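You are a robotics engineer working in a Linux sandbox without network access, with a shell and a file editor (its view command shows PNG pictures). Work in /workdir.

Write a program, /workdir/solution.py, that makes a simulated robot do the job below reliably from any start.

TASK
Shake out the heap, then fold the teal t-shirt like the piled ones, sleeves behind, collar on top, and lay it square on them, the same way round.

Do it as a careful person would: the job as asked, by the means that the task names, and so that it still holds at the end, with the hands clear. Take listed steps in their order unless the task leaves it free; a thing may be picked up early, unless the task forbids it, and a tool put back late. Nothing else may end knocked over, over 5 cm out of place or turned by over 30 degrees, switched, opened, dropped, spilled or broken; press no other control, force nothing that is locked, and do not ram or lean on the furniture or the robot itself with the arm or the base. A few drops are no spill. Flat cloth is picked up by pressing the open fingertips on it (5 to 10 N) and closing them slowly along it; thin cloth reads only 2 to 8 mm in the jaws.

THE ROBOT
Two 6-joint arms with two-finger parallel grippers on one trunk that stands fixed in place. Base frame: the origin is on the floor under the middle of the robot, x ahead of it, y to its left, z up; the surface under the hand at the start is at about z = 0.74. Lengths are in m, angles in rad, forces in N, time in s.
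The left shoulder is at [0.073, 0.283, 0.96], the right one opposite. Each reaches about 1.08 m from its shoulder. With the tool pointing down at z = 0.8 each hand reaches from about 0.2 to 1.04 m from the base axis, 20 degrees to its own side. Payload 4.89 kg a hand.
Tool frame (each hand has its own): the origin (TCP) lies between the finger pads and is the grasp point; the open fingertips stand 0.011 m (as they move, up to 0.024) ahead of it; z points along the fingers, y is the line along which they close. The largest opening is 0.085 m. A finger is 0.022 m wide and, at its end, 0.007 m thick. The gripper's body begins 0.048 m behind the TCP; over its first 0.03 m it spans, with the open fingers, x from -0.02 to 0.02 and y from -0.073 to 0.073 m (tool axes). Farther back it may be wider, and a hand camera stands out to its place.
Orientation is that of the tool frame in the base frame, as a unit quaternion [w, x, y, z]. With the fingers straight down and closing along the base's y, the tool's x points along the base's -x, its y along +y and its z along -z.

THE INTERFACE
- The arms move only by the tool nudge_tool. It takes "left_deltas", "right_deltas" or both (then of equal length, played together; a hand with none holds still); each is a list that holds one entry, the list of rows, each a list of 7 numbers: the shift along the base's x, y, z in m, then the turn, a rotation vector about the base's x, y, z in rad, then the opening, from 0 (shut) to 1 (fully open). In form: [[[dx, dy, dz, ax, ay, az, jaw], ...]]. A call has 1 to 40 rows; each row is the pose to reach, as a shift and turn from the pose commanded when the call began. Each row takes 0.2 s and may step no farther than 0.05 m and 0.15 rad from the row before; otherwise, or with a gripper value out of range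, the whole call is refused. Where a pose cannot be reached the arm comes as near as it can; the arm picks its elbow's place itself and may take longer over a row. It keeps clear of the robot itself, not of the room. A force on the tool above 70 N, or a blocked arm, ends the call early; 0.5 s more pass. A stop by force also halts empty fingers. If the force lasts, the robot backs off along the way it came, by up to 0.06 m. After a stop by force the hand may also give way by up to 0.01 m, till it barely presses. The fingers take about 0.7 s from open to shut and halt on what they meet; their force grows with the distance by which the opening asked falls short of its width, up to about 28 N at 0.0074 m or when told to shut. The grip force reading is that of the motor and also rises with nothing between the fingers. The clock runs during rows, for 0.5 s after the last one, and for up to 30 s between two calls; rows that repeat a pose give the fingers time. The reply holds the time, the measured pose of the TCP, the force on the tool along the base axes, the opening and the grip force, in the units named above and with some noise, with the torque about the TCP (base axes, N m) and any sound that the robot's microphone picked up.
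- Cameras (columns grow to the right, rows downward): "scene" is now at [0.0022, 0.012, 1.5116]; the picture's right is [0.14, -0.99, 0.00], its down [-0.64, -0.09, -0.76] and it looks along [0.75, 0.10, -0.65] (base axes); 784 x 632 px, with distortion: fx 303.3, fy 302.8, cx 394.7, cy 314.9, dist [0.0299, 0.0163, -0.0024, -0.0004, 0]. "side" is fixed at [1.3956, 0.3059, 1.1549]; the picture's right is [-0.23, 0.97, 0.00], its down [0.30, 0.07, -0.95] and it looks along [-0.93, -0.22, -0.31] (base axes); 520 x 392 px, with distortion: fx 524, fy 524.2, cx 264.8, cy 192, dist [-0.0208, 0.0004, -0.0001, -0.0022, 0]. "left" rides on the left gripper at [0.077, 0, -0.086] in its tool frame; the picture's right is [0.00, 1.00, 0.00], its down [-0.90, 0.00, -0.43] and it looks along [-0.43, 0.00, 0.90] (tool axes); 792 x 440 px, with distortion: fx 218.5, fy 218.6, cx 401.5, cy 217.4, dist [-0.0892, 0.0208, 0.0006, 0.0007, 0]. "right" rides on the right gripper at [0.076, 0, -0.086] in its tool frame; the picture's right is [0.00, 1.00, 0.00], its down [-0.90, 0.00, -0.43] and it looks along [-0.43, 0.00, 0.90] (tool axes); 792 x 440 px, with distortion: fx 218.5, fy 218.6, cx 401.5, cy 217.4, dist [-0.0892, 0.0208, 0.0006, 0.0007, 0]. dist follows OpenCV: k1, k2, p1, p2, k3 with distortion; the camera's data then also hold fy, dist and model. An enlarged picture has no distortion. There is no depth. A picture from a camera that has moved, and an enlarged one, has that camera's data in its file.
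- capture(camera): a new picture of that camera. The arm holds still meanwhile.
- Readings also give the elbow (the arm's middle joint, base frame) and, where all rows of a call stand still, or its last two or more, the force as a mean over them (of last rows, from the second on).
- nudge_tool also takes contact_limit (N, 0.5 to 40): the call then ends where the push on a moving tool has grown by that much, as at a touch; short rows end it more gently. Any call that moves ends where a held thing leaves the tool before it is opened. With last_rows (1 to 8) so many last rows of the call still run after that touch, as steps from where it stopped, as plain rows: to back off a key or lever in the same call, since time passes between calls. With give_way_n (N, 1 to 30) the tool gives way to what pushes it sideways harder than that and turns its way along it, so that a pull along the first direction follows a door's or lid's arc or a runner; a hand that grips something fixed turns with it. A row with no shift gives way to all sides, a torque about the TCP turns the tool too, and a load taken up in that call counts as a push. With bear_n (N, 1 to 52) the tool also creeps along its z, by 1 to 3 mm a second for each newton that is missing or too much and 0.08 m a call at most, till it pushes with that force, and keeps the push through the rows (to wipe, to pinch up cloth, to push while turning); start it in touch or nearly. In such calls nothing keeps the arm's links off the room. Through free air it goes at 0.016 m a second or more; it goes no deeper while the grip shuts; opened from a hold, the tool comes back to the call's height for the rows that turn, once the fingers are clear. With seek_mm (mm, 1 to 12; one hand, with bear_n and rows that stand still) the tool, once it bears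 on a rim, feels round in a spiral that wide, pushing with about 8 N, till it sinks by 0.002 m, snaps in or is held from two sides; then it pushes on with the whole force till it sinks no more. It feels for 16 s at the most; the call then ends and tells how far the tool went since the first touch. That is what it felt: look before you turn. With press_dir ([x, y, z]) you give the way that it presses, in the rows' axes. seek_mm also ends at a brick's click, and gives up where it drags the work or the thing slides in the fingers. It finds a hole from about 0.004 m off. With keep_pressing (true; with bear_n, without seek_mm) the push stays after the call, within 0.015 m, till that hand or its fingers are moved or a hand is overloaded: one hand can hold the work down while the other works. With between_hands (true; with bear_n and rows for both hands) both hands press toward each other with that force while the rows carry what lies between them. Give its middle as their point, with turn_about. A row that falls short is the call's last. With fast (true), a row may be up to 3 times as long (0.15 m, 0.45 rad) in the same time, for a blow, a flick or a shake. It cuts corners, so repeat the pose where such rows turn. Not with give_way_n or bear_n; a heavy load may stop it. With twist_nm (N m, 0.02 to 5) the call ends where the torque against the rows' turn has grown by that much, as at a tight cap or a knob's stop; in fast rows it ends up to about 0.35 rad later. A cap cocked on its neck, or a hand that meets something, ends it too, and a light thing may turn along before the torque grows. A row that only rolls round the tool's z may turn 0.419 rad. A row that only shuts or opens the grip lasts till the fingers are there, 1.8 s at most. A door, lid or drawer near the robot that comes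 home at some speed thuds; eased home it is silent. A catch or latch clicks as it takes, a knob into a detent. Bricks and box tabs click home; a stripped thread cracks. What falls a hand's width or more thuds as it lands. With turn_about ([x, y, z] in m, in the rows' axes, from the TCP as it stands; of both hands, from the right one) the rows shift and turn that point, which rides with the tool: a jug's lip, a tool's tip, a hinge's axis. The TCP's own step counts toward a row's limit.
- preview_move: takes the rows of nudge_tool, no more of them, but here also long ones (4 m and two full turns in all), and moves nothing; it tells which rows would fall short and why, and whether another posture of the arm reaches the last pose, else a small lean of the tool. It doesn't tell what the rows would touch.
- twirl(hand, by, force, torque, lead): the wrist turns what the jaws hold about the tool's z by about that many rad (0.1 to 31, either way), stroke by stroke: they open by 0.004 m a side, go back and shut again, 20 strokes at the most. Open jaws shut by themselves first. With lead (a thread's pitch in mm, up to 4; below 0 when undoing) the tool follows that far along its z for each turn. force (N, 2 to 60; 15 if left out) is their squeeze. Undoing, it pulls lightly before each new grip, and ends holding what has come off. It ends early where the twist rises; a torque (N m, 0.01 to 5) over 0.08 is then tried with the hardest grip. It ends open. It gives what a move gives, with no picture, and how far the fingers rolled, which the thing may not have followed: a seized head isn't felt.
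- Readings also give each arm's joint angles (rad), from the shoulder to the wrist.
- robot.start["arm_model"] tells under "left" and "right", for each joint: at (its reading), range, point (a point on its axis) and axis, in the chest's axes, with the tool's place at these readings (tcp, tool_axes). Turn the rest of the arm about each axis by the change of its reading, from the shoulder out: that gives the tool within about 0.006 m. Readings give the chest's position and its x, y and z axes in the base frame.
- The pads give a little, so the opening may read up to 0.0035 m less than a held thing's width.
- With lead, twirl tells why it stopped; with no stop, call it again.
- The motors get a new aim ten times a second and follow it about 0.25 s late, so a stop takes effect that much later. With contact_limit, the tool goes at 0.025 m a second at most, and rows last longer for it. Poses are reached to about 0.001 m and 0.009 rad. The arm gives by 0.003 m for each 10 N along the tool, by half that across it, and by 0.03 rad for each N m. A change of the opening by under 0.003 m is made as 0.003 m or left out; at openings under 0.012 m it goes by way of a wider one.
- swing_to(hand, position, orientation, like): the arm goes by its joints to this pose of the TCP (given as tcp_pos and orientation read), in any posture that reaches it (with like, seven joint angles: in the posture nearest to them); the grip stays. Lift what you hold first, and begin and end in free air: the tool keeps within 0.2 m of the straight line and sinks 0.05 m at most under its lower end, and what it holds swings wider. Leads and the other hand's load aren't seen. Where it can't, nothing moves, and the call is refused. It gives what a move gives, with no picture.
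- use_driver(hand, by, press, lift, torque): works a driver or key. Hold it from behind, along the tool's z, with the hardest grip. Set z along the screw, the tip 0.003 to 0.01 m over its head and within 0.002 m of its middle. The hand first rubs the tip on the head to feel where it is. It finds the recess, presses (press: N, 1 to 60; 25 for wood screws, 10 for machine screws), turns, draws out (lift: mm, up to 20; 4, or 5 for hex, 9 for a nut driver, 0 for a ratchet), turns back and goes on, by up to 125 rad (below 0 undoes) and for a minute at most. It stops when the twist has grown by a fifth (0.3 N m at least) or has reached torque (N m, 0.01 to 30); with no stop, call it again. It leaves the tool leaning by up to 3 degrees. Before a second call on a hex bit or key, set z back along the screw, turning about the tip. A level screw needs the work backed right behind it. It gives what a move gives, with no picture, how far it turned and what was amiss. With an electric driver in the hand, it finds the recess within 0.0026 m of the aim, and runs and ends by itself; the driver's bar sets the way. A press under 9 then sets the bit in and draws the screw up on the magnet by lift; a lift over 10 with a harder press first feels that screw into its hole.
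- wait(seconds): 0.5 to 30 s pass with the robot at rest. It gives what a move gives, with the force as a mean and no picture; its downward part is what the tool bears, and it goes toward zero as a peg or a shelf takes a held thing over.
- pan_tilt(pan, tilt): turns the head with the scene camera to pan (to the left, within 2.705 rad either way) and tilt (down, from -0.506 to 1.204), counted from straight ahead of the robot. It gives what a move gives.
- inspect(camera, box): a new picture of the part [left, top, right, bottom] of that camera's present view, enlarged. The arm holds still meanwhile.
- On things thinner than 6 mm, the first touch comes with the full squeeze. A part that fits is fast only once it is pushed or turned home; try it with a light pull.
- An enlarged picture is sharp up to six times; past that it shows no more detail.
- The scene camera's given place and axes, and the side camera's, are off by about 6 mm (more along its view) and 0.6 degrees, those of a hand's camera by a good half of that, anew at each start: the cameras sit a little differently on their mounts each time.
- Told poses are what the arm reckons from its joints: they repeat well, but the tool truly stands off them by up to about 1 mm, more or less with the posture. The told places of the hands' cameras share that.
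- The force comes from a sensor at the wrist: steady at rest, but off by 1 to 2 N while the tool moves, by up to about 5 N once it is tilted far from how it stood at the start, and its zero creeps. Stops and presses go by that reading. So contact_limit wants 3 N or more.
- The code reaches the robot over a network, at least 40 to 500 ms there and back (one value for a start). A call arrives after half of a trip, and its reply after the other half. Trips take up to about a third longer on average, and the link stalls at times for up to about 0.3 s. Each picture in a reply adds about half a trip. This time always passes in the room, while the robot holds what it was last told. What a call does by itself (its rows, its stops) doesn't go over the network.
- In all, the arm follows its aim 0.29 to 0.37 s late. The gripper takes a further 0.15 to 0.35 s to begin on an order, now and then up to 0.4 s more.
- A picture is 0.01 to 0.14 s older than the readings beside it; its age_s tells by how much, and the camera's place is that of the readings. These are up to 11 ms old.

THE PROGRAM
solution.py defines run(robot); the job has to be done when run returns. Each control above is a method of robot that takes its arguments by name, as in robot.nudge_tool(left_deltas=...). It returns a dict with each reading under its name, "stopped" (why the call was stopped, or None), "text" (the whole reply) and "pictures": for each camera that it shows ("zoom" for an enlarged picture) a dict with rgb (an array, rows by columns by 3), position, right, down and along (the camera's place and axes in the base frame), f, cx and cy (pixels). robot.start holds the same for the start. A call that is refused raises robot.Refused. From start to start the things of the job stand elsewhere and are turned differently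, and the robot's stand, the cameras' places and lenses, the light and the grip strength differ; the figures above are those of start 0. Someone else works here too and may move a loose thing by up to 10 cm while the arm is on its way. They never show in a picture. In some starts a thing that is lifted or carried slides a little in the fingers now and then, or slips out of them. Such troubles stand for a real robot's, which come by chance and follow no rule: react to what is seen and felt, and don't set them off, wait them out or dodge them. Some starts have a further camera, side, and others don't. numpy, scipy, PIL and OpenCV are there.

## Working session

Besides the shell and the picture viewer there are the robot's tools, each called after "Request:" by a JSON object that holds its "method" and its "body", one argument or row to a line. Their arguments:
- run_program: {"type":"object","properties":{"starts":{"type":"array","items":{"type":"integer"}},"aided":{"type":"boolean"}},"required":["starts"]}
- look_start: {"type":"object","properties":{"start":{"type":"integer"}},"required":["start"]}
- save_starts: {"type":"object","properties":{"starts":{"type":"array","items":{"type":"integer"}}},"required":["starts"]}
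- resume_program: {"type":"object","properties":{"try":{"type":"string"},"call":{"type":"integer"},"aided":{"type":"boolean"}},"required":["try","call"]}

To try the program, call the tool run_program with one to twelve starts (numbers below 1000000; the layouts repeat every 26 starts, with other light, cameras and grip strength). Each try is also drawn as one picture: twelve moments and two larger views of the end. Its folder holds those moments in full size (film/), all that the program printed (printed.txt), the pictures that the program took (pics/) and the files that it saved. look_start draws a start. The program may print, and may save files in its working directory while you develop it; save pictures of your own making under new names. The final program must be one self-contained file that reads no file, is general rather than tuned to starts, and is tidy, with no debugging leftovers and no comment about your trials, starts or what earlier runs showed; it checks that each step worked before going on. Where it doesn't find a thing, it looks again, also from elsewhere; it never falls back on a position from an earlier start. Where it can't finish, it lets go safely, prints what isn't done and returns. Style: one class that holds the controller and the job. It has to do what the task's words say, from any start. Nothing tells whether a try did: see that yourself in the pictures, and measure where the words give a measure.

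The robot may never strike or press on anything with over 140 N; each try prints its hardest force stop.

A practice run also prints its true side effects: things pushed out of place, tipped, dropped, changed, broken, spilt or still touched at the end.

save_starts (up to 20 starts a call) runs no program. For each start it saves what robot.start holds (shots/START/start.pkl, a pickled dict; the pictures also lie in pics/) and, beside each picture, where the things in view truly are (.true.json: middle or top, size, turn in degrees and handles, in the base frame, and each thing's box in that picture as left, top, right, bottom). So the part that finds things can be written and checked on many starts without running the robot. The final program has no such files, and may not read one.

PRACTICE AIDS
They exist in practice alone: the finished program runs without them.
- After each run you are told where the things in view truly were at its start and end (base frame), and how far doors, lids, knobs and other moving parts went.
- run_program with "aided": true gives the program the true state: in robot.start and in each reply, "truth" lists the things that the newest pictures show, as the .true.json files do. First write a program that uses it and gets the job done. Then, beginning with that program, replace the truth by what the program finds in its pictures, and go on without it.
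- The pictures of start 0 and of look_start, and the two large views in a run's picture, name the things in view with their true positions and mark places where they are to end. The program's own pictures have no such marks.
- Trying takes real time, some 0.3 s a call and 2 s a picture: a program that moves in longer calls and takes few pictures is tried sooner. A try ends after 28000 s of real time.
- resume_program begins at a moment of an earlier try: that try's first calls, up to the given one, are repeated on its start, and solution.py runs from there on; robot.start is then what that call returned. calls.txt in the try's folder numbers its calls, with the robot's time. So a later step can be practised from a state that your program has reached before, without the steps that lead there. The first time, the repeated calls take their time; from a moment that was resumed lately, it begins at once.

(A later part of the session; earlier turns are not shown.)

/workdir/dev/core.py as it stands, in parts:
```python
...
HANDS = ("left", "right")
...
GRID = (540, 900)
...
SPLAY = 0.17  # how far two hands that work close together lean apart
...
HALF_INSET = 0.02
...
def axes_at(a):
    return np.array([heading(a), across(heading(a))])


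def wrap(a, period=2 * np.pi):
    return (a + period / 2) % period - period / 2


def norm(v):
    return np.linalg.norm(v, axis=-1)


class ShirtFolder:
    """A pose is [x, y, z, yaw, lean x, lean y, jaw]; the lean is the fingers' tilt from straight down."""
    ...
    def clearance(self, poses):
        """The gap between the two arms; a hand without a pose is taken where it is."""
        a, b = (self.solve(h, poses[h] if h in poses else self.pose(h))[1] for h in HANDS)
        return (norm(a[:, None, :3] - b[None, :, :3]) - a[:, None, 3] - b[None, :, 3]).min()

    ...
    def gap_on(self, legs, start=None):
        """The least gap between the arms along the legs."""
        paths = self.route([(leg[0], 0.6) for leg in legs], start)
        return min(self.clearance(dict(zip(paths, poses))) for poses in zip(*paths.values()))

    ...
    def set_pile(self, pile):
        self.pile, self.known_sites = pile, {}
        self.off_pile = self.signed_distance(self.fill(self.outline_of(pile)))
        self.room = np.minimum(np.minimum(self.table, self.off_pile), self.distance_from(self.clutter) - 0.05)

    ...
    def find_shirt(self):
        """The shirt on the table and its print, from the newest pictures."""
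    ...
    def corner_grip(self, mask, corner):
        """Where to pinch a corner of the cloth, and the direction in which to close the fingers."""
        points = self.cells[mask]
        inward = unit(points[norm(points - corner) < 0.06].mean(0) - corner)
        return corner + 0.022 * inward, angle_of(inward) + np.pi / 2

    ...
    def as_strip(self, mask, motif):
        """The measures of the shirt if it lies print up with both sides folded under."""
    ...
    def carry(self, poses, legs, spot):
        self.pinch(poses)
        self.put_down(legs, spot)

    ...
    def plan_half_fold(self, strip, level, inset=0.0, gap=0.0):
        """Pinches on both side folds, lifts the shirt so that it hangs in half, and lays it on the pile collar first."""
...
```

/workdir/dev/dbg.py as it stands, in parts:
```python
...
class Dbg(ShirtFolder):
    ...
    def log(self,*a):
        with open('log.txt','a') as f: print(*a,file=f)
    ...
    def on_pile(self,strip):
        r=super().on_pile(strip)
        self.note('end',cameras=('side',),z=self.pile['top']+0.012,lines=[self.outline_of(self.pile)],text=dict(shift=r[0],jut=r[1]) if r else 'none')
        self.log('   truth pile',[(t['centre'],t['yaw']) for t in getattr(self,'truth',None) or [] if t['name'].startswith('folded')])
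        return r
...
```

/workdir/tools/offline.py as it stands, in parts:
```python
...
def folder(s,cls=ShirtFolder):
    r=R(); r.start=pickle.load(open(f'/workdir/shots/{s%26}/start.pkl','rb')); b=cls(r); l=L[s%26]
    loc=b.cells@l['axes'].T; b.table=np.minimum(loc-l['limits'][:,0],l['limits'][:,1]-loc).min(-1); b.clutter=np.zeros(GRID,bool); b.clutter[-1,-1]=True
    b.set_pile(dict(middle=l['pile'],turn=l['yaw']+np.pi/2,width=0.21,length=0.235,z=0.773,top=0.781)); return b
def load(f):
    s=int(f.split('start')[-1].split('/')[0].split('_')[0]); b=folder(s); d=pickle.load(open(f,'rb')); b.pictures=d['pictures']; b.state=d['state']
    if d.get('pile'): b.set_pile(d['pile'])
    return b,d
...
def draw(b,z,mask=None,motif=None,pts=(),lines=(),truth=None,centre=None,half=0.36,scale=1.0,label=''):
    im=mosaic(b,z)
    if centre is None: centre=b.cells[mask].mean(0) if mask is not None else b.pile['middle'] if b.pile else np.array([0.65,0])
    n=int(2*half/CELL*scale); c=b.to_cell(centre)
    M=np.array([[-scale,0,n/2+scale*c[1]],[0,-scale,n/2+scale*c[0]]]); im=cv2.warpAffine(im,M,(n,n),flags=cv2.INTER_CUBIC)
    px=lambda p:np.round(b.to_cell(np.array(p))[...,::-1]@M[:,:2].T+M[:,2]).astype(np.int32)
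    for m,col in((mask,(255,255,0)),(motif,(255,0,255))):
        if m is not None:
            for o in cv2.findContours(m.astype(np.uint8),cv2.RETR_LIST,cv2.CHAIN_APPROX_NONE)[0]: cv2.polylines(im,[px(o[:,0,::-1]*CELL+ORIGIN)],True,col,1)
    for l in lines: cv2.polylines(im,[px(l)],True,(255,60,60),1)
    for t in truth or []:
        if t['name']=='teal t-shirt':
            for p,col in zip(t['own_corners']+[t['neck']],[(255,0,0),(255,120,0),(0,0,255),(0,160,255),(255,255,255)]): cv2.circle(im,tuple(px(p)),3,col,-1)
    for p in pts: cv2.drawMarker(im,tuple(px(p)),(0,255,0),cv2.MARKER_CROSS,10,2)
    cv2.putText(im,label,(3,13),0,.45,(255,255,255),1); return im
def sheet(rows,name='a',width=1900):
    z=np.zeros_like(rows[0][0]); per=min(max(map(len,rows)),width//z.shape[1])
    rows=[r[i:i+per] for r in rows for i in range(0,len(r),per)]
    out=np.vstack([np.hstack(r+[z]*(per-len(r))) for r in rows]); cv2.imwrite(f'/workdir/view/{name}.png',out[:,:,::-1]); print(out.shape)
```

View /workdir/view/a.png

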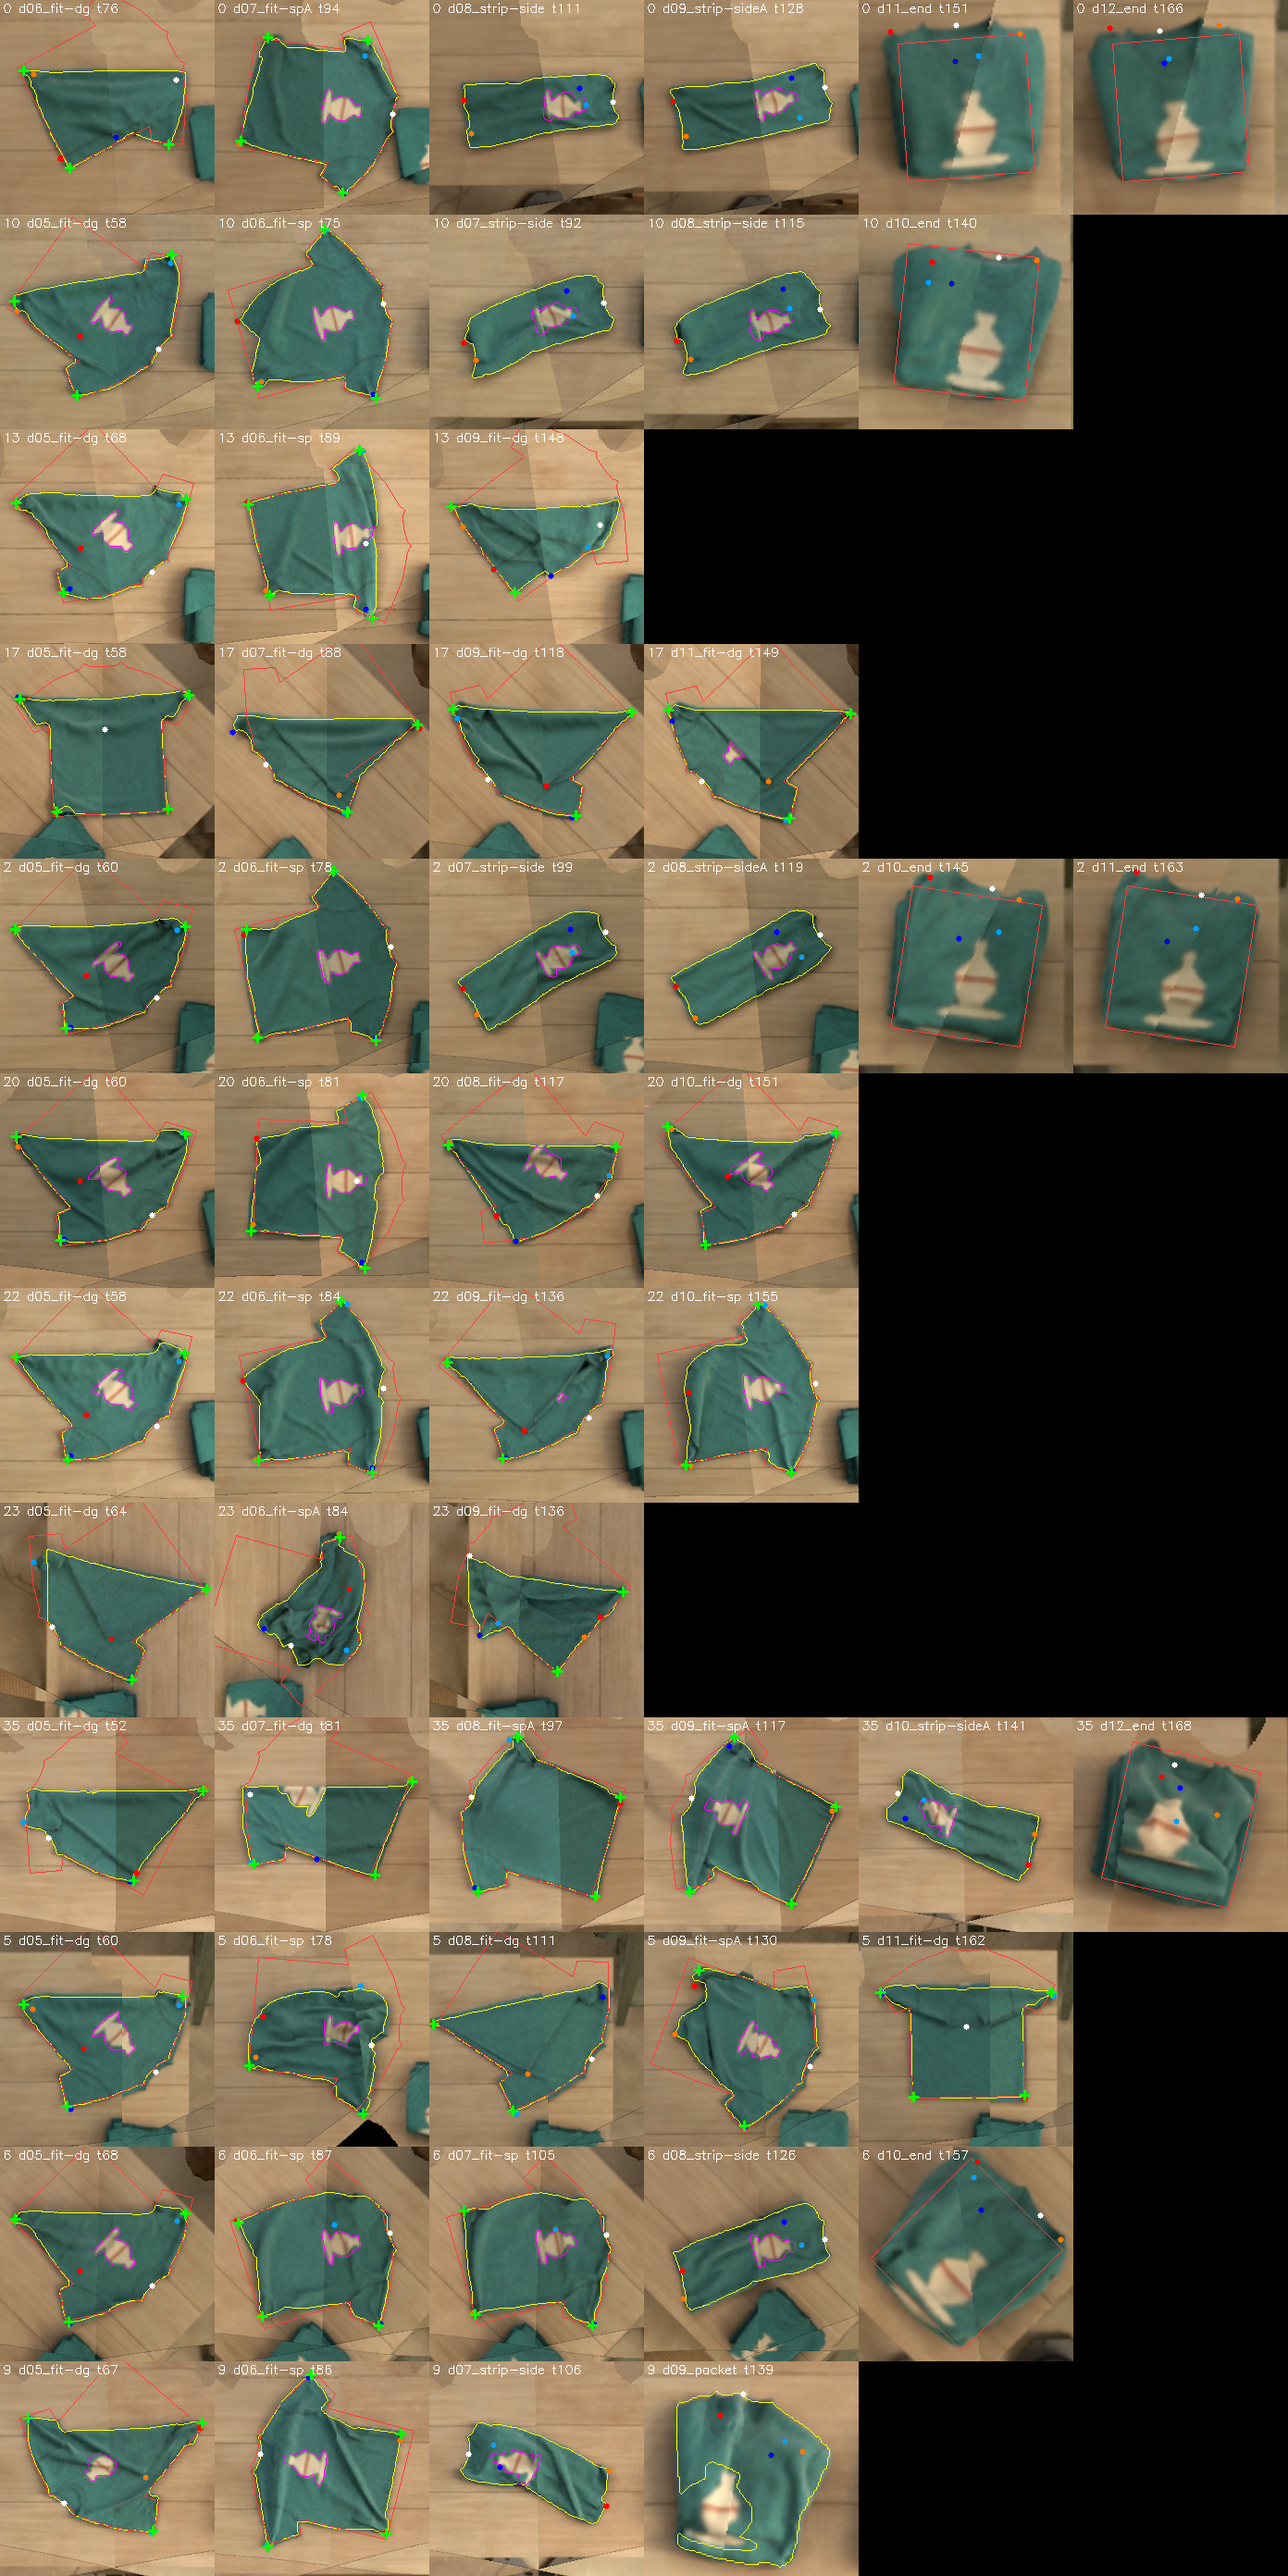

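```bash
cd /workdir/runs/008_start0; ls; ls pics | head -5; sed -n '50,85p' calls.txt | cut -c1-150; grep -n "strip-side\|^pile\|^end\|NEAT" log.txt | cut -c1-200; grep -v captu log.txt | sed -n '/strip-sideA/,/PAT/p' | cut -c1-220
```

```text
c08_strip-side_side.png
c09_strip-sideA_side.png
c11_end_side.png
c12_end_side.png
calls.txt
d01_pile.pkl
d02_heap.pkl
d03_line.pkl
d04_line.pkl
d05_fit-dg.pkl
d06_fit-sp.pkl
d07_fit-spA.pkl
d08_strip-side.pkl
d09_strip-sideA.pkl
d10_pile.pkl
d11_end.pkl
d12_end.pkl
d13_line.pkl
d14_line.pkl
d15_line.pkl
d16_line.pkl
d17_fit.pkl
d18_line.pkl
film
film.png
log.txt
pics
printed.txt
solution.py
table.npz
000_left.json
000_left.png
000_right.json
000_right.png
000_scene.json
50 92.0 s capture
51 92.1 s capture
52 92.2 s capture
53 95.3 s nudge_tool
54 98.0 s nudge_tool
55 106.4 s nudge_tool
56 109.1 s nudge_tool
57 111.7 s nudge_tool
58 111.7 s capture
59 111.8 s capture
60 111.9 s capture
61 112.2 s capture
62 114.4 s nudge_tool
63 117.6 s nudge_tool
64 125.4 s nudge_tool
65 128.1 s nudge_tool
66 130.7 s nudge_tool
67 130.8 s capture
68 130.8 s capture
69 130.9 s capture
70 131.3 s capture
71 134.0 s nudge_tool
72 134.0 s capture
73 134.1 s capture
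74 134.2 s capture
75 136.7 s nudge_tool
76 139.7 s nudge_tool
77 146.9 s nudge_tool
78 149.6 s nudge_tool
79 152.6 s nudge_tool
80 152.7 s capture
81 152.7 s capture
82 152.8 s capture
83 153.2 s capture
84 157.4 s nudge_tool
85 159.5 s nudge_tool
8:pile {'middle': [0.667, -0.176], 'width': 0.196, 'length': 0.214, 'turn': 0.077, 'filled': 0.992, 'z': 0.772, 'top': 0.782}
53:strip-side {'mark': [0.698, 0.184], 'axes': [[0.165, -0.986], [0.986, 0.165]], 'collar': 0.172, 'hem': -0.305, 'edges': {1: [-0.016, 0.11], -1: [0.002, -0.089]}, 'widths': [0.198, 0.205], 'ragged':
54:   truth strip-side open 0.55 [[0.709, 0.488, 0.742], [0.602, 0.488, 0.743], [0.775, 0.138, 0.749], [0.7, 0.124, 0.748]] [0.712, 0.023, 0.742] top 0.765 corners [[0.554, 0.466, 0.742], [0.659, 0.0,
55:NEAT True
62:strip-sideA {'mark': [0.724, 0.178], 'axes': [[0.21, -0.978], [0.978, 0.21]], 'collar': 0.172, 'hem': -0.307, 'edges': {1: [-0.01, 0.099], -1: [-0.003, -0.103]}, 'widths': [0.201, 0.204], 'ragged':
63:   truth strip-sideA open 0.56 [[0.713, 0.481, 0.742], [0.596, 0.476, 0.742], [0.778, 0.131, 0.741], [0.712, 0.095, 0.749]] [0.746, 0.016, 0.742] top 0.764 corners [[0.556, 0.461, 0.747], [0.646, 0
64:NEAT True
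66:pile {'middle': [0.667, -0.176], 'width': 0.196, 'length': 0.213, 'turn': 0.077, 'filled': 0.992, 'z': 0.772, 'top': 0.782}
74:end {'shift': [0.004, -0.009], 'jut': [[0.025, 0.028], [0.005, 0.03]]}
80:end {'shift': [0.004, -0.009], 'jut': [[0.025, 0.025], [0.005, 0.029]]}
strip-sideA {'mark': [0.724, 0.178], 'axes': [[0.21, -0.978], [0.978, 0.21]], 'collar': 0.172, 'hem': -0.307, 'edges': {1: [-0.01, 0.099], -1: [-0.003, -0.103]}, 'widths': [0.201, 0.204], 'ragged': {1: 0.006, -1: 0.003},
   truth strip-sideA open 0.56 [[0.713, 0.481, 0.742], [0.596, 0.476, 0.742], [0.778, 0.131, 0.741], [0.712, 0.095, 0.749]] [0.746, 0.016, 0.742] top 0.764 corners [[0.556, 0.461, 0.747], [0.646, 0.01, 0.749], [0.854, 0.
NEAT True
  [71] nudge n=4  cpu 0.0 real 4 t=134.0 l [0.7, -0.051, 1.041] w0.0853 F[0, 0, 0] | r [0.633, -0.302, 1.041] w0.0853 F[0, 0, 0]
pile {'middle': [0.667, -0.176], 'width': 0.196, 'length': 0.213, 'turn': 0.077, 'filled': 0.992, 'z': 0.772, 'top': 0.782}
   truth pile open 0.56 [[0.713, 0.481, 0.742], [0.596, 0.476, 0.742], [0.778, 0.131, 0.741], [0.712, 0.095, 0.749]] [0.746, 0.016, 0.742] top 0.764 corners [[0.556, 0.461, 0.747], [0.646, 0.01, 0.749], [0.854, 0.052, 0.
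   truth pile [([0.67, -0.169, 0.771], -85.0), ([0.683, -0.161, 0.75], -88.0)]
  [75] nudge n=7  cpu 0.2 real 12 t=136.7 l [0.789, 0.265, 0.769] w0.0517 F[0, 1, 1] | r [0.626, 0.229, 0.769] w0.0512 F[0, 0, 1]
  [76] nudge n=10 {'bear_n': 7.0} cpu 0.0 real 64 t=139.7 l [0.789, 0.264, 0.769] w0.0063 F[1, 0, 7] | r [0.627, 0.23, 0.768] w0.0071 F[1, 0, 9]
  [77] nudge n=33  cpu 0.0 real 169 t=146.9 l [0.566, -0.096, 0.816] w0.0071 F[4, 0, 8] | r [0.58, -0.272, 0.813] w0.0071 F[4, 1, 6]
  [78] nudge n=6  cpu 0.0 real 49 t=149.6 l [0.564, -0.089, 0.941] w0.034 F[0, 1, 0] | r [0.58, -0.28, 0.942] w0.034 F[0, 0, 0]
  [79] nudge n=7  cpu 0.0 real 4 t=152.6 l [0.7, -0.051, 1.039] w0.0853 F[0, 0, 0] | r [0.634, -0.302, 1.04] w0.0853 F[0, 0, 0]
end {'shift': [0.004, -0.009], 'jut': [[0.025, 0.028], [0.005, 0.03]]}
   truth end open 0.31 [[0.771, -0.087, 0.792], [0.802, -0.252, 0.787], [0.708, -0.164, 0.786], [0.737, -0.171, 0.787]] [0.787, -0.179, 0.788] top 0.813 corners [[0.553, -0.082, 0.793], [0.568, -0.291, 0.789], [0.798, -0
   truth pile [([0.67, -0.169, 0.771], -85.0), ([0.683, -0.161, 0.75], -88.0)]
PAT
```

```bash
cd /workdir && cat >> dev/dbg.py <<'E'
class Proxy:
    def __init__(s,robot,start): s.r=robot; s.start=start
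    def __getattr__(s,n): return getattr(s.r,n)
def resumed(cls,robot,folder,dump):
    """A controller in the state of an earlier try's dump."""
    import glob
    n=int(folder.split('start')[-1].split('_')[0]); base=pickle.load(open(f'/workdir/shots/{n%26}/start.pkl','rb'))
    b=cls(Proxy(robot,base)); d=pickle.load(open(glob.glob(f'/workdir/runs/{folder}/d{dump:02d}_*.pkl')[0],'rb'))
    t=np.load(f'/workdir/runs/{folder}/table.npz'); b.table=t['table'].astype(float); b.clutter=t['clutter']
    b.set_pile(d['pile']); b.pictures=d['pictures']; b.jaw=d['jaw']; b.truth=d['truth']; b.grabs=3; b.opened=1
    b.state=robot.start if 'left_tcp_pos' in robot.start else d['state']
    if d['mask'] is not None: b.find_shirt()
    return b
def run_number():
    import os
    return int(os.path.basename(os.getcwd()).split('_')[0])
E
cat > /tmp/t.py <<'E'
import sys; sys.path.insert(0,'/workdir/tools')
from offline import *
import core
b,d=load('/workdir/runs/008_start0/d09_strip-sideA.pkl'); strip=b.as_strip(*b.find_shirt())
for splay in (0.17,0.3,0.4):
  for ins in (0.02,0.035,0.045,0.055):
    core.HALF_INSET=ins; core.SPLAY=splay
    p=b.plan_half_fold(strip,0.004,gap=-1)
    print(splay,ins,p and (round(b.clearance(p[0]),3),round(b.gap_on(p[1],p[0]),3),[p[0][h][3:6] for h in HANDS]))
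E
python /tmp/t.py
```

```text
0.17 0.02 (0.037, 0.041, [array([ 0.204, -0.166, -0.035]), array([0.204, 0.166, 0.035])])
0.17 0.035 (0.009, 0.016, [array([ 0.204, -0.166, -0.035]), array([0.204, 0.166, 0.035])])
0.17 0.045 (-0.01, -0.002, [array([ 0.204, -0.166, -0.035]), array([0.204, 0.166, 0.035])])
0.17 0.055 (-0.028, -0.018, [array([ 0.204, -0.166, -0.035]), array([0.204, 0.166, 0.035])])
0.3 0.02 (0.08, 0.037, [array([ 0.204, -0.294, -0.061]), array([0.204, 0.294, 0.061])])
0.3 0.035 (0.05, 0.042, [array([ 0.204, -0.294, -0.061]), array([0.204, 0.294, 0.061])])
0.3 0.045 (0.031, 0.027, [array([ 0.204, -0.294, -0.061]), array([0.204, 0.294, 0.061])])
0.3 0.055 (0.011, 0.009, [array([ 0.204, -0.294, -0.061]), array([0.204, 0.294, 0.061])])
0.4 0.02 (0.087, 0.025, [array([ 0.204, -0.392, -0.081]), array([0.204, 0.392, 0.081])])
0.4 0.035 (0.073, 0.03, [array([ 0.204, -0.392, -0.081]), array([0.204, 0.392, 0.081])])
0.4 0.045 (0.053, 0.03, [array([ 0.204, -0.392, -0.081]), array([0.204, 0.392, 0.081])])
0.4 0.055 (0.034, 0.026, [array([ 0.204, -0.392, -0.081]), array([0.204, 0.392, 0.081])])
```

```bash
cd /workdir && cat > solution.py <<'E'
import sys
sys.path.insert(0, '/workdir/dev')
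from dbg import *
V = {9: dict(HALF_INSET=0.04, SPLAY=0.3), 10: dict(HALF_INSET=0.055, SPLAY=0.35)}
def run(robot):
    n = run_number(); d = resumed(Dbg, robot, '008_start0', 9)
    for k, v in V[n].items(): setattr(core, k, v)
    d.log(V[n], list(robot.start))
    strip = d.as_strip(*d.find_shirt()) if 0 else ShirtFolder.as_strip(d, *d.find_shirt())
    d.carry(*d.plan_half_fold(strip, 0.004)); d.on_pile(strip)
E
```

```text
(no output)
```

Request:
{"method": "resume_program", "body": {
  "try": "008_start0",
  "call": 74,
  "aided": true
}}

```text
start 0: the program ran to its end; ended at 151 s after 9 calls; force stops 0; side effects: none; picture: runs/009_start0/film.png
truly, at the start (base frame, m): teal t-shirt middle [0.842, 0.139, 0.775], its own corners (two of the hem, then the upper outer ends) [[0.767, 0.169, 0.742], [0.849, 0.164, 0.741], [0.829, 0.04, 0.741], [0.807, 0.227, 0.743]], the middle of its top edge [0.915, 0.062, 0.742], 18% lying open; folded teal t-shirt middle [0.67, -0.169, 0.771], turned -85.0 degrees; folded teal t-shirt middle [0.683, -0.161, 0.75], turned -88.0 degrees
truly, at the end (base frame, m): teal t-shirt middle [0.671, -0.175, 0.792], its own corners (two of the hem, then the upper outer ends) [[0.771, -0.093, 0.792], [0.797, -0.241, 0.796], [0.711, -0.189, 0.787], [0.726, -0.173, 0.791]], the middle of its top edge [0.787, -0.183, 0.786], 30% lying open; folded teal t-shirt middle [0.67, -0.169, 0.771], turned -85.0 degrees; folded teal t-shirt middle [0.683, -0.161, 0.75], turned -88.0 degrees
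```

```bash
ls /workdir/runs | tail -3
```

```text
008_start6
008_start9
009_start0
```

Request:
{"method": "resume_program", "body": {
  "try": "008_start0",
  "call": 74,
  "aided": true
}}

```text
start 0: the program ran to its end; ended at 153 s after 9 calls; force stops 0; side effects: none; picture: runs/010_start0/film.png
truly, at the start (base frame, m): teal t-shirt middle [0.842, 0.139, 0.775], its own corners (two of the hem, then the upper outer ends) [[0.767, 0.169, 0.742], [0.849, 0.164, 0.741], [0.829, 0.04, 0.741], [0.807, 0.227, 0.743]], the middle of its top edge [0.915, 0.062, 0.742], 18% lying open; folded teal t-shirt middle [0.67, -0.169, 0.771], turned -85.0 degrees; folded teal t-shirt middle [0.683, -0.161, 0.75], turned -88.0 degrees
truly, at the end (base frame, m): teal t-shirt middle [0.669, -0.179, 0.791], its own corners (two of the hem, then the upper outer ends) [[0.767, -0.103, 0.793], [0.801, -0.264, 0.782], [0.714, -0.205, 0.787], [0.721, -0.18, 0.794]], the middle of its top edge [0.787, -0.188, 0.789], 31% lying open; folded teal t-shirt middle [0.67, -0.169, 0.771], turned -85.0 degrees; folded teal t-shirt middle [0.683, -0.161, 0.75], turned -88.0 degrees
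```

```bash
cd /workdir/tools; head -3 ../runs/009_start0/log.txt | cut -c1-600; python t_pack.py '/workdir/runs/008_start0/d11*end.pkl' '/workdir/runs/009*/d*end.pkl' '/workdir/runs/010*/d*end.pkl'
```

```text
{'HALF_INSET': 0.04, 'SPLAY': 0.3} ['stopped', 'text', 'clock', 'left_tcp_pos', 'left_orientation', 'left_contact_force', 'left_torque', 'left_grip_width', 'left_gripper_force', 'left_joint angles', 'left_elbow', 'right_tcp_pos', 'right_orientation', 'right_contact_force', 'right_torque', 'right_grip_width', 'right_gripper_force', 'right_joint angles', 'right_elbow', 'chest position', 'chest axes', 'head pan, tilt', 'taken', 'truth', 'pictures', 'arm_model']
  [1] nudge n=7  cpu 2.0 real 5 t=136.9 l [0.771, 0.261, 0.77] w0.0517 F[1, 1, 1] | r [0.643, 0.234, 0.769] w0.0512 F[0, 0, 0]
  [2] nudge n=10 {'bear_n': 7.0} cpu 0.0 real 23 t=139.6 l [0.771, 0.261, 0.77] w0.0067 F[2, 1, 7] | r [0.646, 0.234, 0.768] w0.0067 F[1, 0, 9]
008_0/d11_end fold [[-112, -113], [-109, 97]] open [[119, -111], [102, 122]] W [210, 232] L 231 hem [[108, 73], [124, -94]] slv [[38, 2], [67, -8]] neck [116, -20] top 32
009_0/d01_end fold [[-111, -111], [-112, 93]] open [[114, -117], [106, 116]] W [204, 234] L 227 hem [[107, 67], [120, -83]] slv [[39, -23], [55, -9]] neck [115, -24] top 35
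010_0/d01_end fold [[-115, -115], [-111, 94]] open [[119, -109], [104, 107]] W [209, 216] L 234 hem [[102, 57], [122, -106]] slv [[41, -40], [50, -15]] neck [115, -29] top 33
(316, 948, 3)
```

View /workdir/view/a.png

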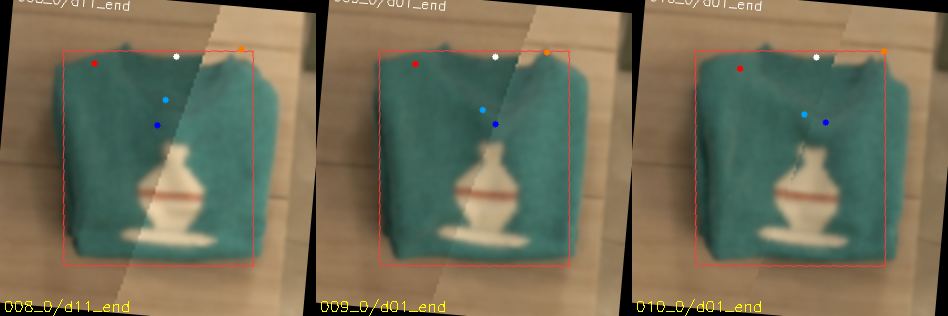

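```bash
cd /workdir/tools; cat > t_pile.py <<'E'
from offline import *
E=[]
for f in [f for g in sys.argv[1:] for f in sorted(glob.glob(g))]:
    d=pickle.load(open(f,'rb')); P=[t for t in d['truth'] or [] if t['name'].startswith('folded')]
    if len(P)<2: continue
    Q=min(P,key=lambda t:t['centre'][2]); P=max(P,key=lambda t:t['centre'][2]); c=np.array(P['centre'][:2]); A=axes_at(np.radians(P['yaw']+90)); p=d['pile']
    e=np.r_[(p['middle']-c)@A.T*1000,np.degrees(wrap(p['turn']-np.radians(P['yaw']+90))),p['length']*1000,p['width']*1000,p['top']*1000,(Q['centre'][:2]-c)@A.T*1000]; E.append(e)
    print(f.split('runs/')[1],np.round(e,1),P.get('size'))
print(np.mean(E,0),np.std(E,0))
E
python t_pile.py '/workdir/runs/008*/d*pile.pkl' '/workdir/runs/007*/d01*pile.pkl'; cd ../runs; for s in 5 17 23 0 10 20 9; do echo == $s; grep -v captu 008_start$s/log.txt | grep -A7 "^SPREAD" | grep "SPREAD\|n=[23][0-9]\|truth" | cut -c1-170; done
```

```text
008_start0/d01_pile.pkl [ -3.4  -7.2  -0.6 214.1 195.9 781.5  13.6   6.8] [0.215, 0.244, 0.021]
008_start0/d10_pile.pkl [ -4.   -7.1  -0.6 213.3 195.8 781.5  13.6   6.8] [0.215, 0.244, 0.021]
008_start10/d01_pile.pkl [ -0.6  -1.3  -0.5 221.6 202.4 781.6   9.1  -0.2] [0.215, 0.244, 0.021]
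008_start10/d10_pile.pkl [ -0.5  -1.3  -0.7 221.8 202.1 781.6   9.1  -0.2] [0.215, 0.244, 0.021]
008_start11/d01_pile.pkl [  3.2   0.2  -2.8 219.  197.7 782.1  11.8   6.3] [0.215, 0.244, 0.021]
008_start13/d01_pile.pkl [ -1.3  -1.7  -1.1 218.  198.6 781.7   9.2  -1. ] [0.215, 0.244, 0.021]
008_start13/d08_pile.pkl [ -0.5  -2.2  -1.1 217.1 198.3 781.7   9.2  -1. ] [0.215, 0.244, 0.021]
008_start17/d01_pile.pkl [  1.7  -1.2  -2.2 219.7 199.3 782.1   9.1   2.4] [0.215, 0.244, 0.021]
008_start2/d01_pile.pkl [ -0.4  -2.2  -2.2 219.3 196.7 782.   10.3  -1.8] [0.215, 0.244, 0.021]
008_start2/d08_pile.pkl [ -0.6  -2.1  -2.  219.5 196.7 782.   10.3  -1.8] [0.215, 0.244, 0.021]
008_start20/d01_pile.pkl [ -8.4  -2.8  -0.4 217.7 198.4 782.2  13.4   9.2] [0.215, 0.244, 0.021]
008_start20/d09_pile.pkl [ -8.3  -3.4   0.1 218.  198.4 782.2  13.4   9.2] [0.215, 0.244, 0.021]
008_start23/d01_pile.pkl [  0.3  -3.8  -3.  224.  195.3 781.9  10.3   5.5] [0.215, 0.244, 0.021]
008_start35/d01_pile.pkl [ -2.9  -0.2  -0.7 214.9 202.  781.6   9.4  -1.1] [0.215, 0.244, 0.021]
008_start35/d08_pile.pkl [ -2.6  -0.4  -0.7 215.1 201.1 781.6   9.4  -1.1] [0.215, 0.244, 0.021]
008_start5/d01_pile.pkl [  0.3   0.8  -1.  214.1 203.1 778.7   9.   -0.4] [0.215, 0.244, 0.021]
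008_start5/d10_pile.pkl [  0.5   0.8  -1.  214.  203.1 778.7   9.   -0.4] [0.215, 0.244, 0.021]
008_start6/d01_pile.pkl [  1.7  -1.9  -3.  217.3 198.9 782.2   9.5   5.9] [0.215, 0.244, 0.021]
008_start9/d01_pile.pkl [ -2.5   2.8  -1.2 215.  205.  782.6   9.4  -1.1] [0.215, 0.244, 0.021]
008_start9/d09_pile.pkl [ -2.3   2.7  -1.1 214.5 204.9 782.6   9.4  -1.1] [0.215, 0.244, 0.021]
007_start0/d01_pile.pkl [ -3.4  -7.   -0.2 214.1 195.5 781.4  13.6   6.8] [0.215, 0.244, 0.021]
007_start10/d01_pile.pkl [ -0.7  -1.4  -0.  221.4 201.9 781.4   9.1  -0.2] [0.215, 0.244, 0.021]
007_start13/d01_pile.pkl [ -1.   -1.7  -1.6 217.8 198.4 781.9   9.2  -1. ] [0.215, 0.244, 0.021]
007_start17/d01_pile.pkl [  1.8  -1.2  -2.2 219.8 199.2 781.9   9.1   2.4] [0.215, 0.244, 0.021]
007_start2/d01_pile.pkl [  1.2  -1.6  -1.9 220.2 200.8 777.9  10.3  -1.8] [0.215, 0.244, 0.021]
007_start20/d01_pile.pkl [ -8.4  -2.9  -0.4 217.9 198.5 782.   13.4   9.2] [0.215, 0.244, 0.021]
007_start22/d01_pile.pkl [  1.    4.9  -1.8 215.4 202.2 780.2  12.7   6.9] [0.215, 0.244, 0.021]
007_start23/d01_pile.pkl [  0.4  -2.5  -3.  224.  197.9 777.8  10.3   5.5] [0.215, 0.244, 0.021]
007_start35/d01_pile.pkl [ -3.2  -0.1  -0.7 214.4 201.5 782.    9.4  -1.1] [0.215, 0.244, 0.021]
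007_start5/d01_pile.pkl [  0.4   1.7  -1.  214.2 204.3 777.7   9.    0.6] [0.215, 0.244, 0.021]
007_start6/d01_pile.pkl [  0.8  -1.8  -3.  219.1 198.9 781.6   9.5   5.9] [0.215, 0.244, 0.021]
007_start9/d01_pile.pkl [ -2.6   2.5  -0.7 214.9 204.8 782.9   9.4  -1.1] [0.215, 0.244, 0.021]
[ -1.387  -1.329  -1.328 217.537 199.933 781.275  10.394   2.293] [2.849 2.684 0.926 3.003 2.861 1.426 1.698 3.854]
== 5
SPREAD -sp {'left': array([ 0.156, -0.434]), 'right': array([ 0.18 , -0.066])}
  [39] nudge n=29  cpu 0.0 real 103 t=74.6 l [0.37, 0.742, 0.771] w0.0032 F[0, -1, 0] | r [0.369, 0.367, 0.772] w0.002 F[0, 0, 2]
   truth fit-sp open 0.72 [[0.625, 0.776, 0.75], [0.392, 0.757, 0.742], [0.44, 0.391, 0.741], [0.713, 0.463, 0.755]] [0.503, 0.307, 0.742] top 0.778 corners [[0.356, 0.77
SPREAD -spA {'left': array([-0.156, -0.434]), 'right': array([-0.18 , -0.066])}
  [47] nudge n=28  cpu 0.0 real 116 t=92.4 l [0.792, 0.636, 0.772] w0.0036 F[0, 0, 0] | r [0.726, 0.263, 0.772] w0.002 F[-1, 0, 2]
== 17
SPREAD -sp {'left': array([ 0.156, -0.434]), 'right': array([ 0.18 , -0.066])}
  [39] nudge n=30  cpu 0.0 real 103 t=74.4 l [0.759, 0.203, 0.772] w0.0032 F[1, 0, 4] | r [0.759, -0.172, 0.773] w0.0024 F[0, -1, 0]
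   truth fit-sp open 0.7 [[0.982, 0.258, 0.742], [0.787, 0.208, 0.742], [0.817, -0.159, 0.747], [1.09, -0.086, 0.747]] [0.908, -0.228, 0.742] top 0.773 corners [[0.748, 0
SPREAD -sp {'left': array([ 0.156, -0.434]), 'right': array([ 0.18 , -0.066])}
  [61] nudge n=28  cpu 0.0 real 125 t=121.2 l [0.759, 0.206, 0.772] w0.0016 F[0, 0, 0] | r [0.76, -0.177, 0.772] w0.0029 F[1, -1, 3]
   truth fit-sp open 0.76 [[1.018, 0.214, 0.745], [0.756, 0.214, 0.742], [0.772, -0.153, 0.743], [1.083, -0.118, 0.746]] [0.898, -0.239, 0.743] top 0.788 corners [[0.738,
SPREAD -sp {'left': array([ 0.156, -0.434]), 'right': array([ 0.18 , -0.066])}
  [69] nudge n=27  cpu 0.0 real 115 t=136.8 l [0.759, 0.202, 0.771] w0.0032 F[0, 0, 0] | r [0.76, -0.172, 0.773] w0.0048 F[1, 0, 1]
   truth fit-sp open 0.76 [[1.029, 0.218, 0.746], [0.748, 0.229, 0.746], [0.783, -0.156, 0.743], [1.05, -0.088, 0.741]] [0.894, -0.23, 0.742] top 0.777 corners [[0.737, 0
SPREAD -sp {'left': array([ 0.156, -0.434]), 'right': array([ 0.14 , -0.043])}
  [77] nudge n=27  cpu 0.0 real 102 t=153.2 l [0.76, 0.232, 0.772] w0.0032 F[0, 0, 0] | r [0.759, -0.172, 0.773] w0.0032 F[0, 0, 0]
   truth fit-sp open 0.78 [[1.013, 0.229, 0.745], [0.742, 0.25, 0.742], [0.798, -0.111, 0.746], [1.07, -0.101, 0.741]] [0.871, -0.22, 0.742] top 0.783 corners [[0.723, 0.
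== 23
SPREAD -sp {'left': array([-0.18 , -0.066]), 'right': array([-0.156, -0.434])}
  [69] nudge n=27  cpu 0.0 real 111 t=155.7 l [0.606, -0.19, 0.771] w0.0025 F[0, -1, 1] | r [0.671, -0.559, 0.771] w0.0031 F[1, 1, 2]
   truth fit-sp open 0.63 [[0.647, -0.589, 0.746], [0.901, -0.445, 0.76], [0.943, -0.219, 0.741], [0.67, -0.176, 0.747]] [0.733, -0.122, 0.743] top 0.778 corners [[0.911,
== 0
SPREAD -sp {'left': array([ 0.156, -0.434]), 'right': array([ 0.18 , -0.066])}
  [39] nudge n=30  cpu 0.0 real 122 t=70.3 l [0.579, 0.443, 0.772] w0.004 F[1, 0, 2] | r [0.578, 0.067, 0.771] w0.0027 F[0, 0, 1]
   truth fit-sp open 0.82 [[0.851, 0.468, 0.744], [0.58, 0.461, 0.746], [0.642, 0.1, 0.741], [0.952, 0.129, 0.743]] [0.722, 0.012, 0.742] top 0.772 corners [[0.564, 0.463
SPREAD -spA {'left': array([-0.156, -0.434]), 'right': array([-0.18 , -0.066])}
  [47] nudge n=30  cpu 0.0 real 116 t=86.9 l [0.988, 0.364, 0.773] w0.0036 F[-1, -2, 0] | r [0.923, -0.004, 0.771] w0.0023 F[-1, 1, 0]
   truth fit-spA open 0.95 [[1.024, 0.376, 0.747], [0.729, 0.489, 0.742], [0.511, 0.183, 0.741], [0.963, 0.018, 0.744]] [0.707, -0.003, 0.742] top 0.761 corners [[0.507, 
== 10
SPREAD -sp {'left': array([ 0.156, -0.434]), 'right': array([ 0.18 , -0.066])}
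  [39] nudge n=31  cpu 0.0 real 106 t=68.9 l [0.52, 0.504, 0.772] w0.0044 F[1, -1, 1] | r [0.519, 0.125, 0.772] w0.0027 F[1, 0, 2]
   truth fit-sp open 0.8 [[0.751, 0.528, 0.742], [0.513, 0.529, 0.743], [0.562, 0.171, 0.741], [0.912, 0.199, 0.748]] [0.694, 0.08, 0.742] top 0.769 corners [[0.506, 0.53
SPREAD -sp {'left': array([ 0.156, -0.434]), 'right': array([ 0.14 , -0.043])}
  [47] nudge n=28  cpu 0.0 real 113 t=85.0 l [0.534, 0.513, 0.772] w0.0041 F[1, 0, 0] | r [0.535, 0.117, 0.772] w0.0027 F[0, 0, 2]
   truth fit-sp open 0.79 [[0.756, 0.513, 0.741], [0.524, 0.533, 0.742], [0.619, 0.17, 0.741], [0.931, 0.183, 0.758]] [0.674, 0.08, 0.742] top 0.778 corners [[0.516, 0.53
== 20
SPREAD -sp {'left': array([ 0.156, -0.434]), 'right': array([ 0.18 , -0.066])}
  [39] nudge n=28  cpu 0.0 real 107 t=83.1 l [0.549, 0.299, 0.771] w0.0027 F[1, -1, 1] | r [0.549, -0.088, 0.772] w0.0021 F[1, 0, 1]
   truth fit-sp open 0.82 [[0.792, 0.328, 0.745], [0.559, 0.328, 0.742], [0.595, -0.07, 0.743], [0.975, 0.028, 0.752]] [0.73, -0.118, 0.742] top 0.774 corners [[0.528, 0.
SPREAD -spA {'left': array([-0.156, -0.434]), 'right': array([-0.18 , -0.066])}
  [47] nudge n=26  cpu 0.0 real 115 t=104.1 l [0.879, 0.302, 0.772] w0.0021 F[0, -1, 0] | r [0.88, -0.063, 0.772] w0.004 F[0, 0, 0]
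== 9
SPREAD -sp {'left': array([-0.18 , -0.066]), 'right': array([-0.156, -0.434])}
  [39] nudge n=33  cpu 0.0 real 140 t=81.6 l [0.609, 0.204, 0.772] w0.0032 F[1, -1, 1] | r [0.61, -0.204, 0.771] w0.004 F[0, 0, 0]
   truth fit-sp open 0.86 [[0.596, -0.218, 0.745], [0.855, -0.205, 0.742], [1.048, 0.138, 0.747], [0.654, 0.165, 0.741]] [0.784, 0.252, 0.742] top 0.76 corners [[0.607, 0
```

```bash
cd /workdir/tools; cat > t_line.py <<'E'
from offline import *
import re
ims=[]
for f in [f for g in sys.argv[1:] for f in sorted(glob.glob(g))]:
    b,d=load(f); T=[t for t in d['truth'] or [] if t['name']=='teal t-shirt']
    if not T: continue
    T=T[0]; h=min(HANDS,key=lambda h:d['state'][h+'_tcp_pos'][2]); p=np.array(d['state'][h+'_tcp_pos'][:2])
    m=np.unpackbits(d['mask'])[:GRID[0]*GRID[1]].reshape(GRID)>0; P=b.cells[m]; far=P[np.argmax(norm(P-p))]; xy,_=b.corner_grip(m,far)
    C=np.array(T['own_corners']+[T['neck']])[:,:2]; N=['h0','h1','s0','s1','nk']
    a=norm(C-p); e=norm(C-far)
    lab=f"{f.split('runs/')[1][:-9].replace('start','')} {N[a.argmin()]}:{a.min()*100:.0f}>{N[e.argmin()]}:{e.min()*100:.0f} L{norm(xy-p)*100:.0f}"
    if a.min()<0.06 and a.argmin()<4:
        ims.append((N[a.argmin()][0],draw(b,0.744,None,None,[xy],[],d['truth'],centre=(p+far)/2,half=0.32,scale=0.9,label=lab)))
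    print(lab,end=' | ')
ims.sort(key=lambda x:x[0]); sheet([[i[1] for i in ims]])
E
python t_line.py '/workdir/runs/00[78]*/d*line.pkl'
```

```text
007_0/d03 h1:9>s1:4 L22 | 007_0/d04 nk:1>h1:1 L44 | 007_0/d05 h1:4>nk:4 L48 | 007_10/d03 h1:9>s1:1 L26 | 007_10/d04 s1:1>h1:3 L46 | 007_13/d03 h1:10>s1:1 L28 | 007_13/d04 s1:2>h1:1 L47 | 007_13/d07 h1:1>nk:8 L42 | 007_13/d08 nk:8>h1:7 L48 | 007_13/d10 nk:7>h0:2 L42 | 007_13/d11 h0:1>s0:5 L45 | 007_13/d12 s0:4>h0:0 L46 | 007_17/d03 h1:11>s1:1 L27 | 007_17/d04 s1:2>s0:1 L47 | 007_17/d06 h0:2>s0:1 L51 | 007_17/d08 s1:2>h1:0 L51 | 007_17/d10 s0:2>h0:0 L51 | 007_2/d03 h1:10>s1:1 L23 | 007_2/d04 s1:1>h1:1 L48 | 007_20/d03 h1:10>s1:2 L25 | 007_20/d04 s1:0>h1:3 L49 | 007_20/d07 h1:1>s1:5 L46 | 007_20/d09 h1:2>s1:1 L48 | 007_22/d03 h1:11>s1:1 L25 | 007_22/d04 s1:3>h1:1 L48 | 007_22/d07 s0:2>s1:1 L44 | 007_22/d08 s1:3>h1:1 L49 | 007_23/d03 nk:7>s1:1 L23 | 007_23/d04 s1:3>h1:1 L47 | 007_23/d07 nk:1>h1:7 L44 | 007_23/d08 h0:7>nk:2 L47 | 007_23/d10 nk:2>h0:8 L47 | 007_35/d03 h0:11>nk:8 L26 | 007_35/d04 s1:11>h1:0 L50 | 007_35/d06 h1:2>nk:6 L48 | 007_5/d03 h1:9>s1:1 L26 | 007_5/d04 s1:1>h1:2 L46 | 007_5/d07 s0:1>h0:1 L49 | 007_5/d10 s0:3>s1:0 L46 | 007_5/d12 h1:2>s1:1 L54 | 007_6/d03 s0:13>s1:0 L28 | 007_6/d04 s1:2>h1:0 L48 | 007_9/d03 h0:14>s0:1 L32 | 007_9/d04 s0:2>h0:3 L48 | 008_0/d03 h1:9>s1:1 L23 | 008_0/d04 s1:1>h1:1 L49 | 008_0/d13 nk:13>h1:10 L43 | 008_0/d14 h1:4>s1:11 L42 | 008_0/d15 s1:16>h1:7 L41 | 008_0/d16 h1:4>s1:2 L43 | 008_0/d18 h1:4>s1:2 L46 | 008_10/d03 h1:11>s1:1 L27 | 008_10/d04 s1:1>h1:1 L50 | 008_11/d03 h1:14>s1:1 L27 | 008_11/d04 s1:2>s0:1 L48 | 008_11/d06 h0:3>s0:1 L47 | 008_11/d07 h0:2>s0:3 L46 | 008_11/d09 s0:2>h0:1 L52 | 008_11/d11 s1:1>s0:0 L47 | 008_11/d14 h0:2>s0:2 L49 | 008_13/d03 h1:11>s1:1 L27 | 008_13/d04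 s1:2>h1:1 L49 | 008_13/d11 nk:12>h1:9 L43 | 008_13/d13 s1:3>h1:8 L34 | 008_13/d15 h1:11>nk:6 L45 | 008_17/d03 h1:12>s1:1 L26 | 008_17/d04 s1:2>h1:3 L49 | 008_17/d07 h0:3>nk:2 L48 | 008_2/d03 h1:9>s1:2 L22 | 008_2/d04 s1:1>h1:0 L47 | 008_2/d11 nk:15>h1:5 L40 | 008_2/d13 nk:11>h0:4 L42 | 008_2/d14 h0:2>s0:1 L44 | 008_2/d15 s0:2>h0:1 L46 | 008_20/d03 h1:8>s1:1 L26 | 008_20/d04 s1:1>h1:4 L48 | 008_23/d03 nk:8>s1:1 L23 | 008_23/d04 s1:2>h1:0 L49 | 008_23/d06 h1:2>nk:5 L46 | 008_23/d08 h0:3>s0:1 L51 | 008_23/d11 h0:3>nk:5 L46 | 008_23/d13 s0:4>h0:1 L47 | 008_23/d15 h0:3>s0:0 L50 | 008_35/d03 s1:19>s0:1 L26 | 008_35/d04 s0:2>h0:0 L52 | 008_35/d11 s1:7>h1:3 L31 | 008_35/d12 h0:3>nk:5 L47 | 008_5/d03 h1:9>s1:1 L27 | 008_5/d04 s1:1>h1:2 L49 | 008_6/d03 h1:14>s1:0 L29 | 008_6/d04 s1:2>h1:4 L46 | 008_6/d09 h1:2>s1:8 L46 | 008_6/d11 s1:11>h1:0 L30 | 008_6/d12 h1:1>s1:1 L49 | 008_9/d03 s1:20>s0:1 L28 | 008_9/d04 s0:2>h0:1 L51 | (1840, 1840, 3)
```

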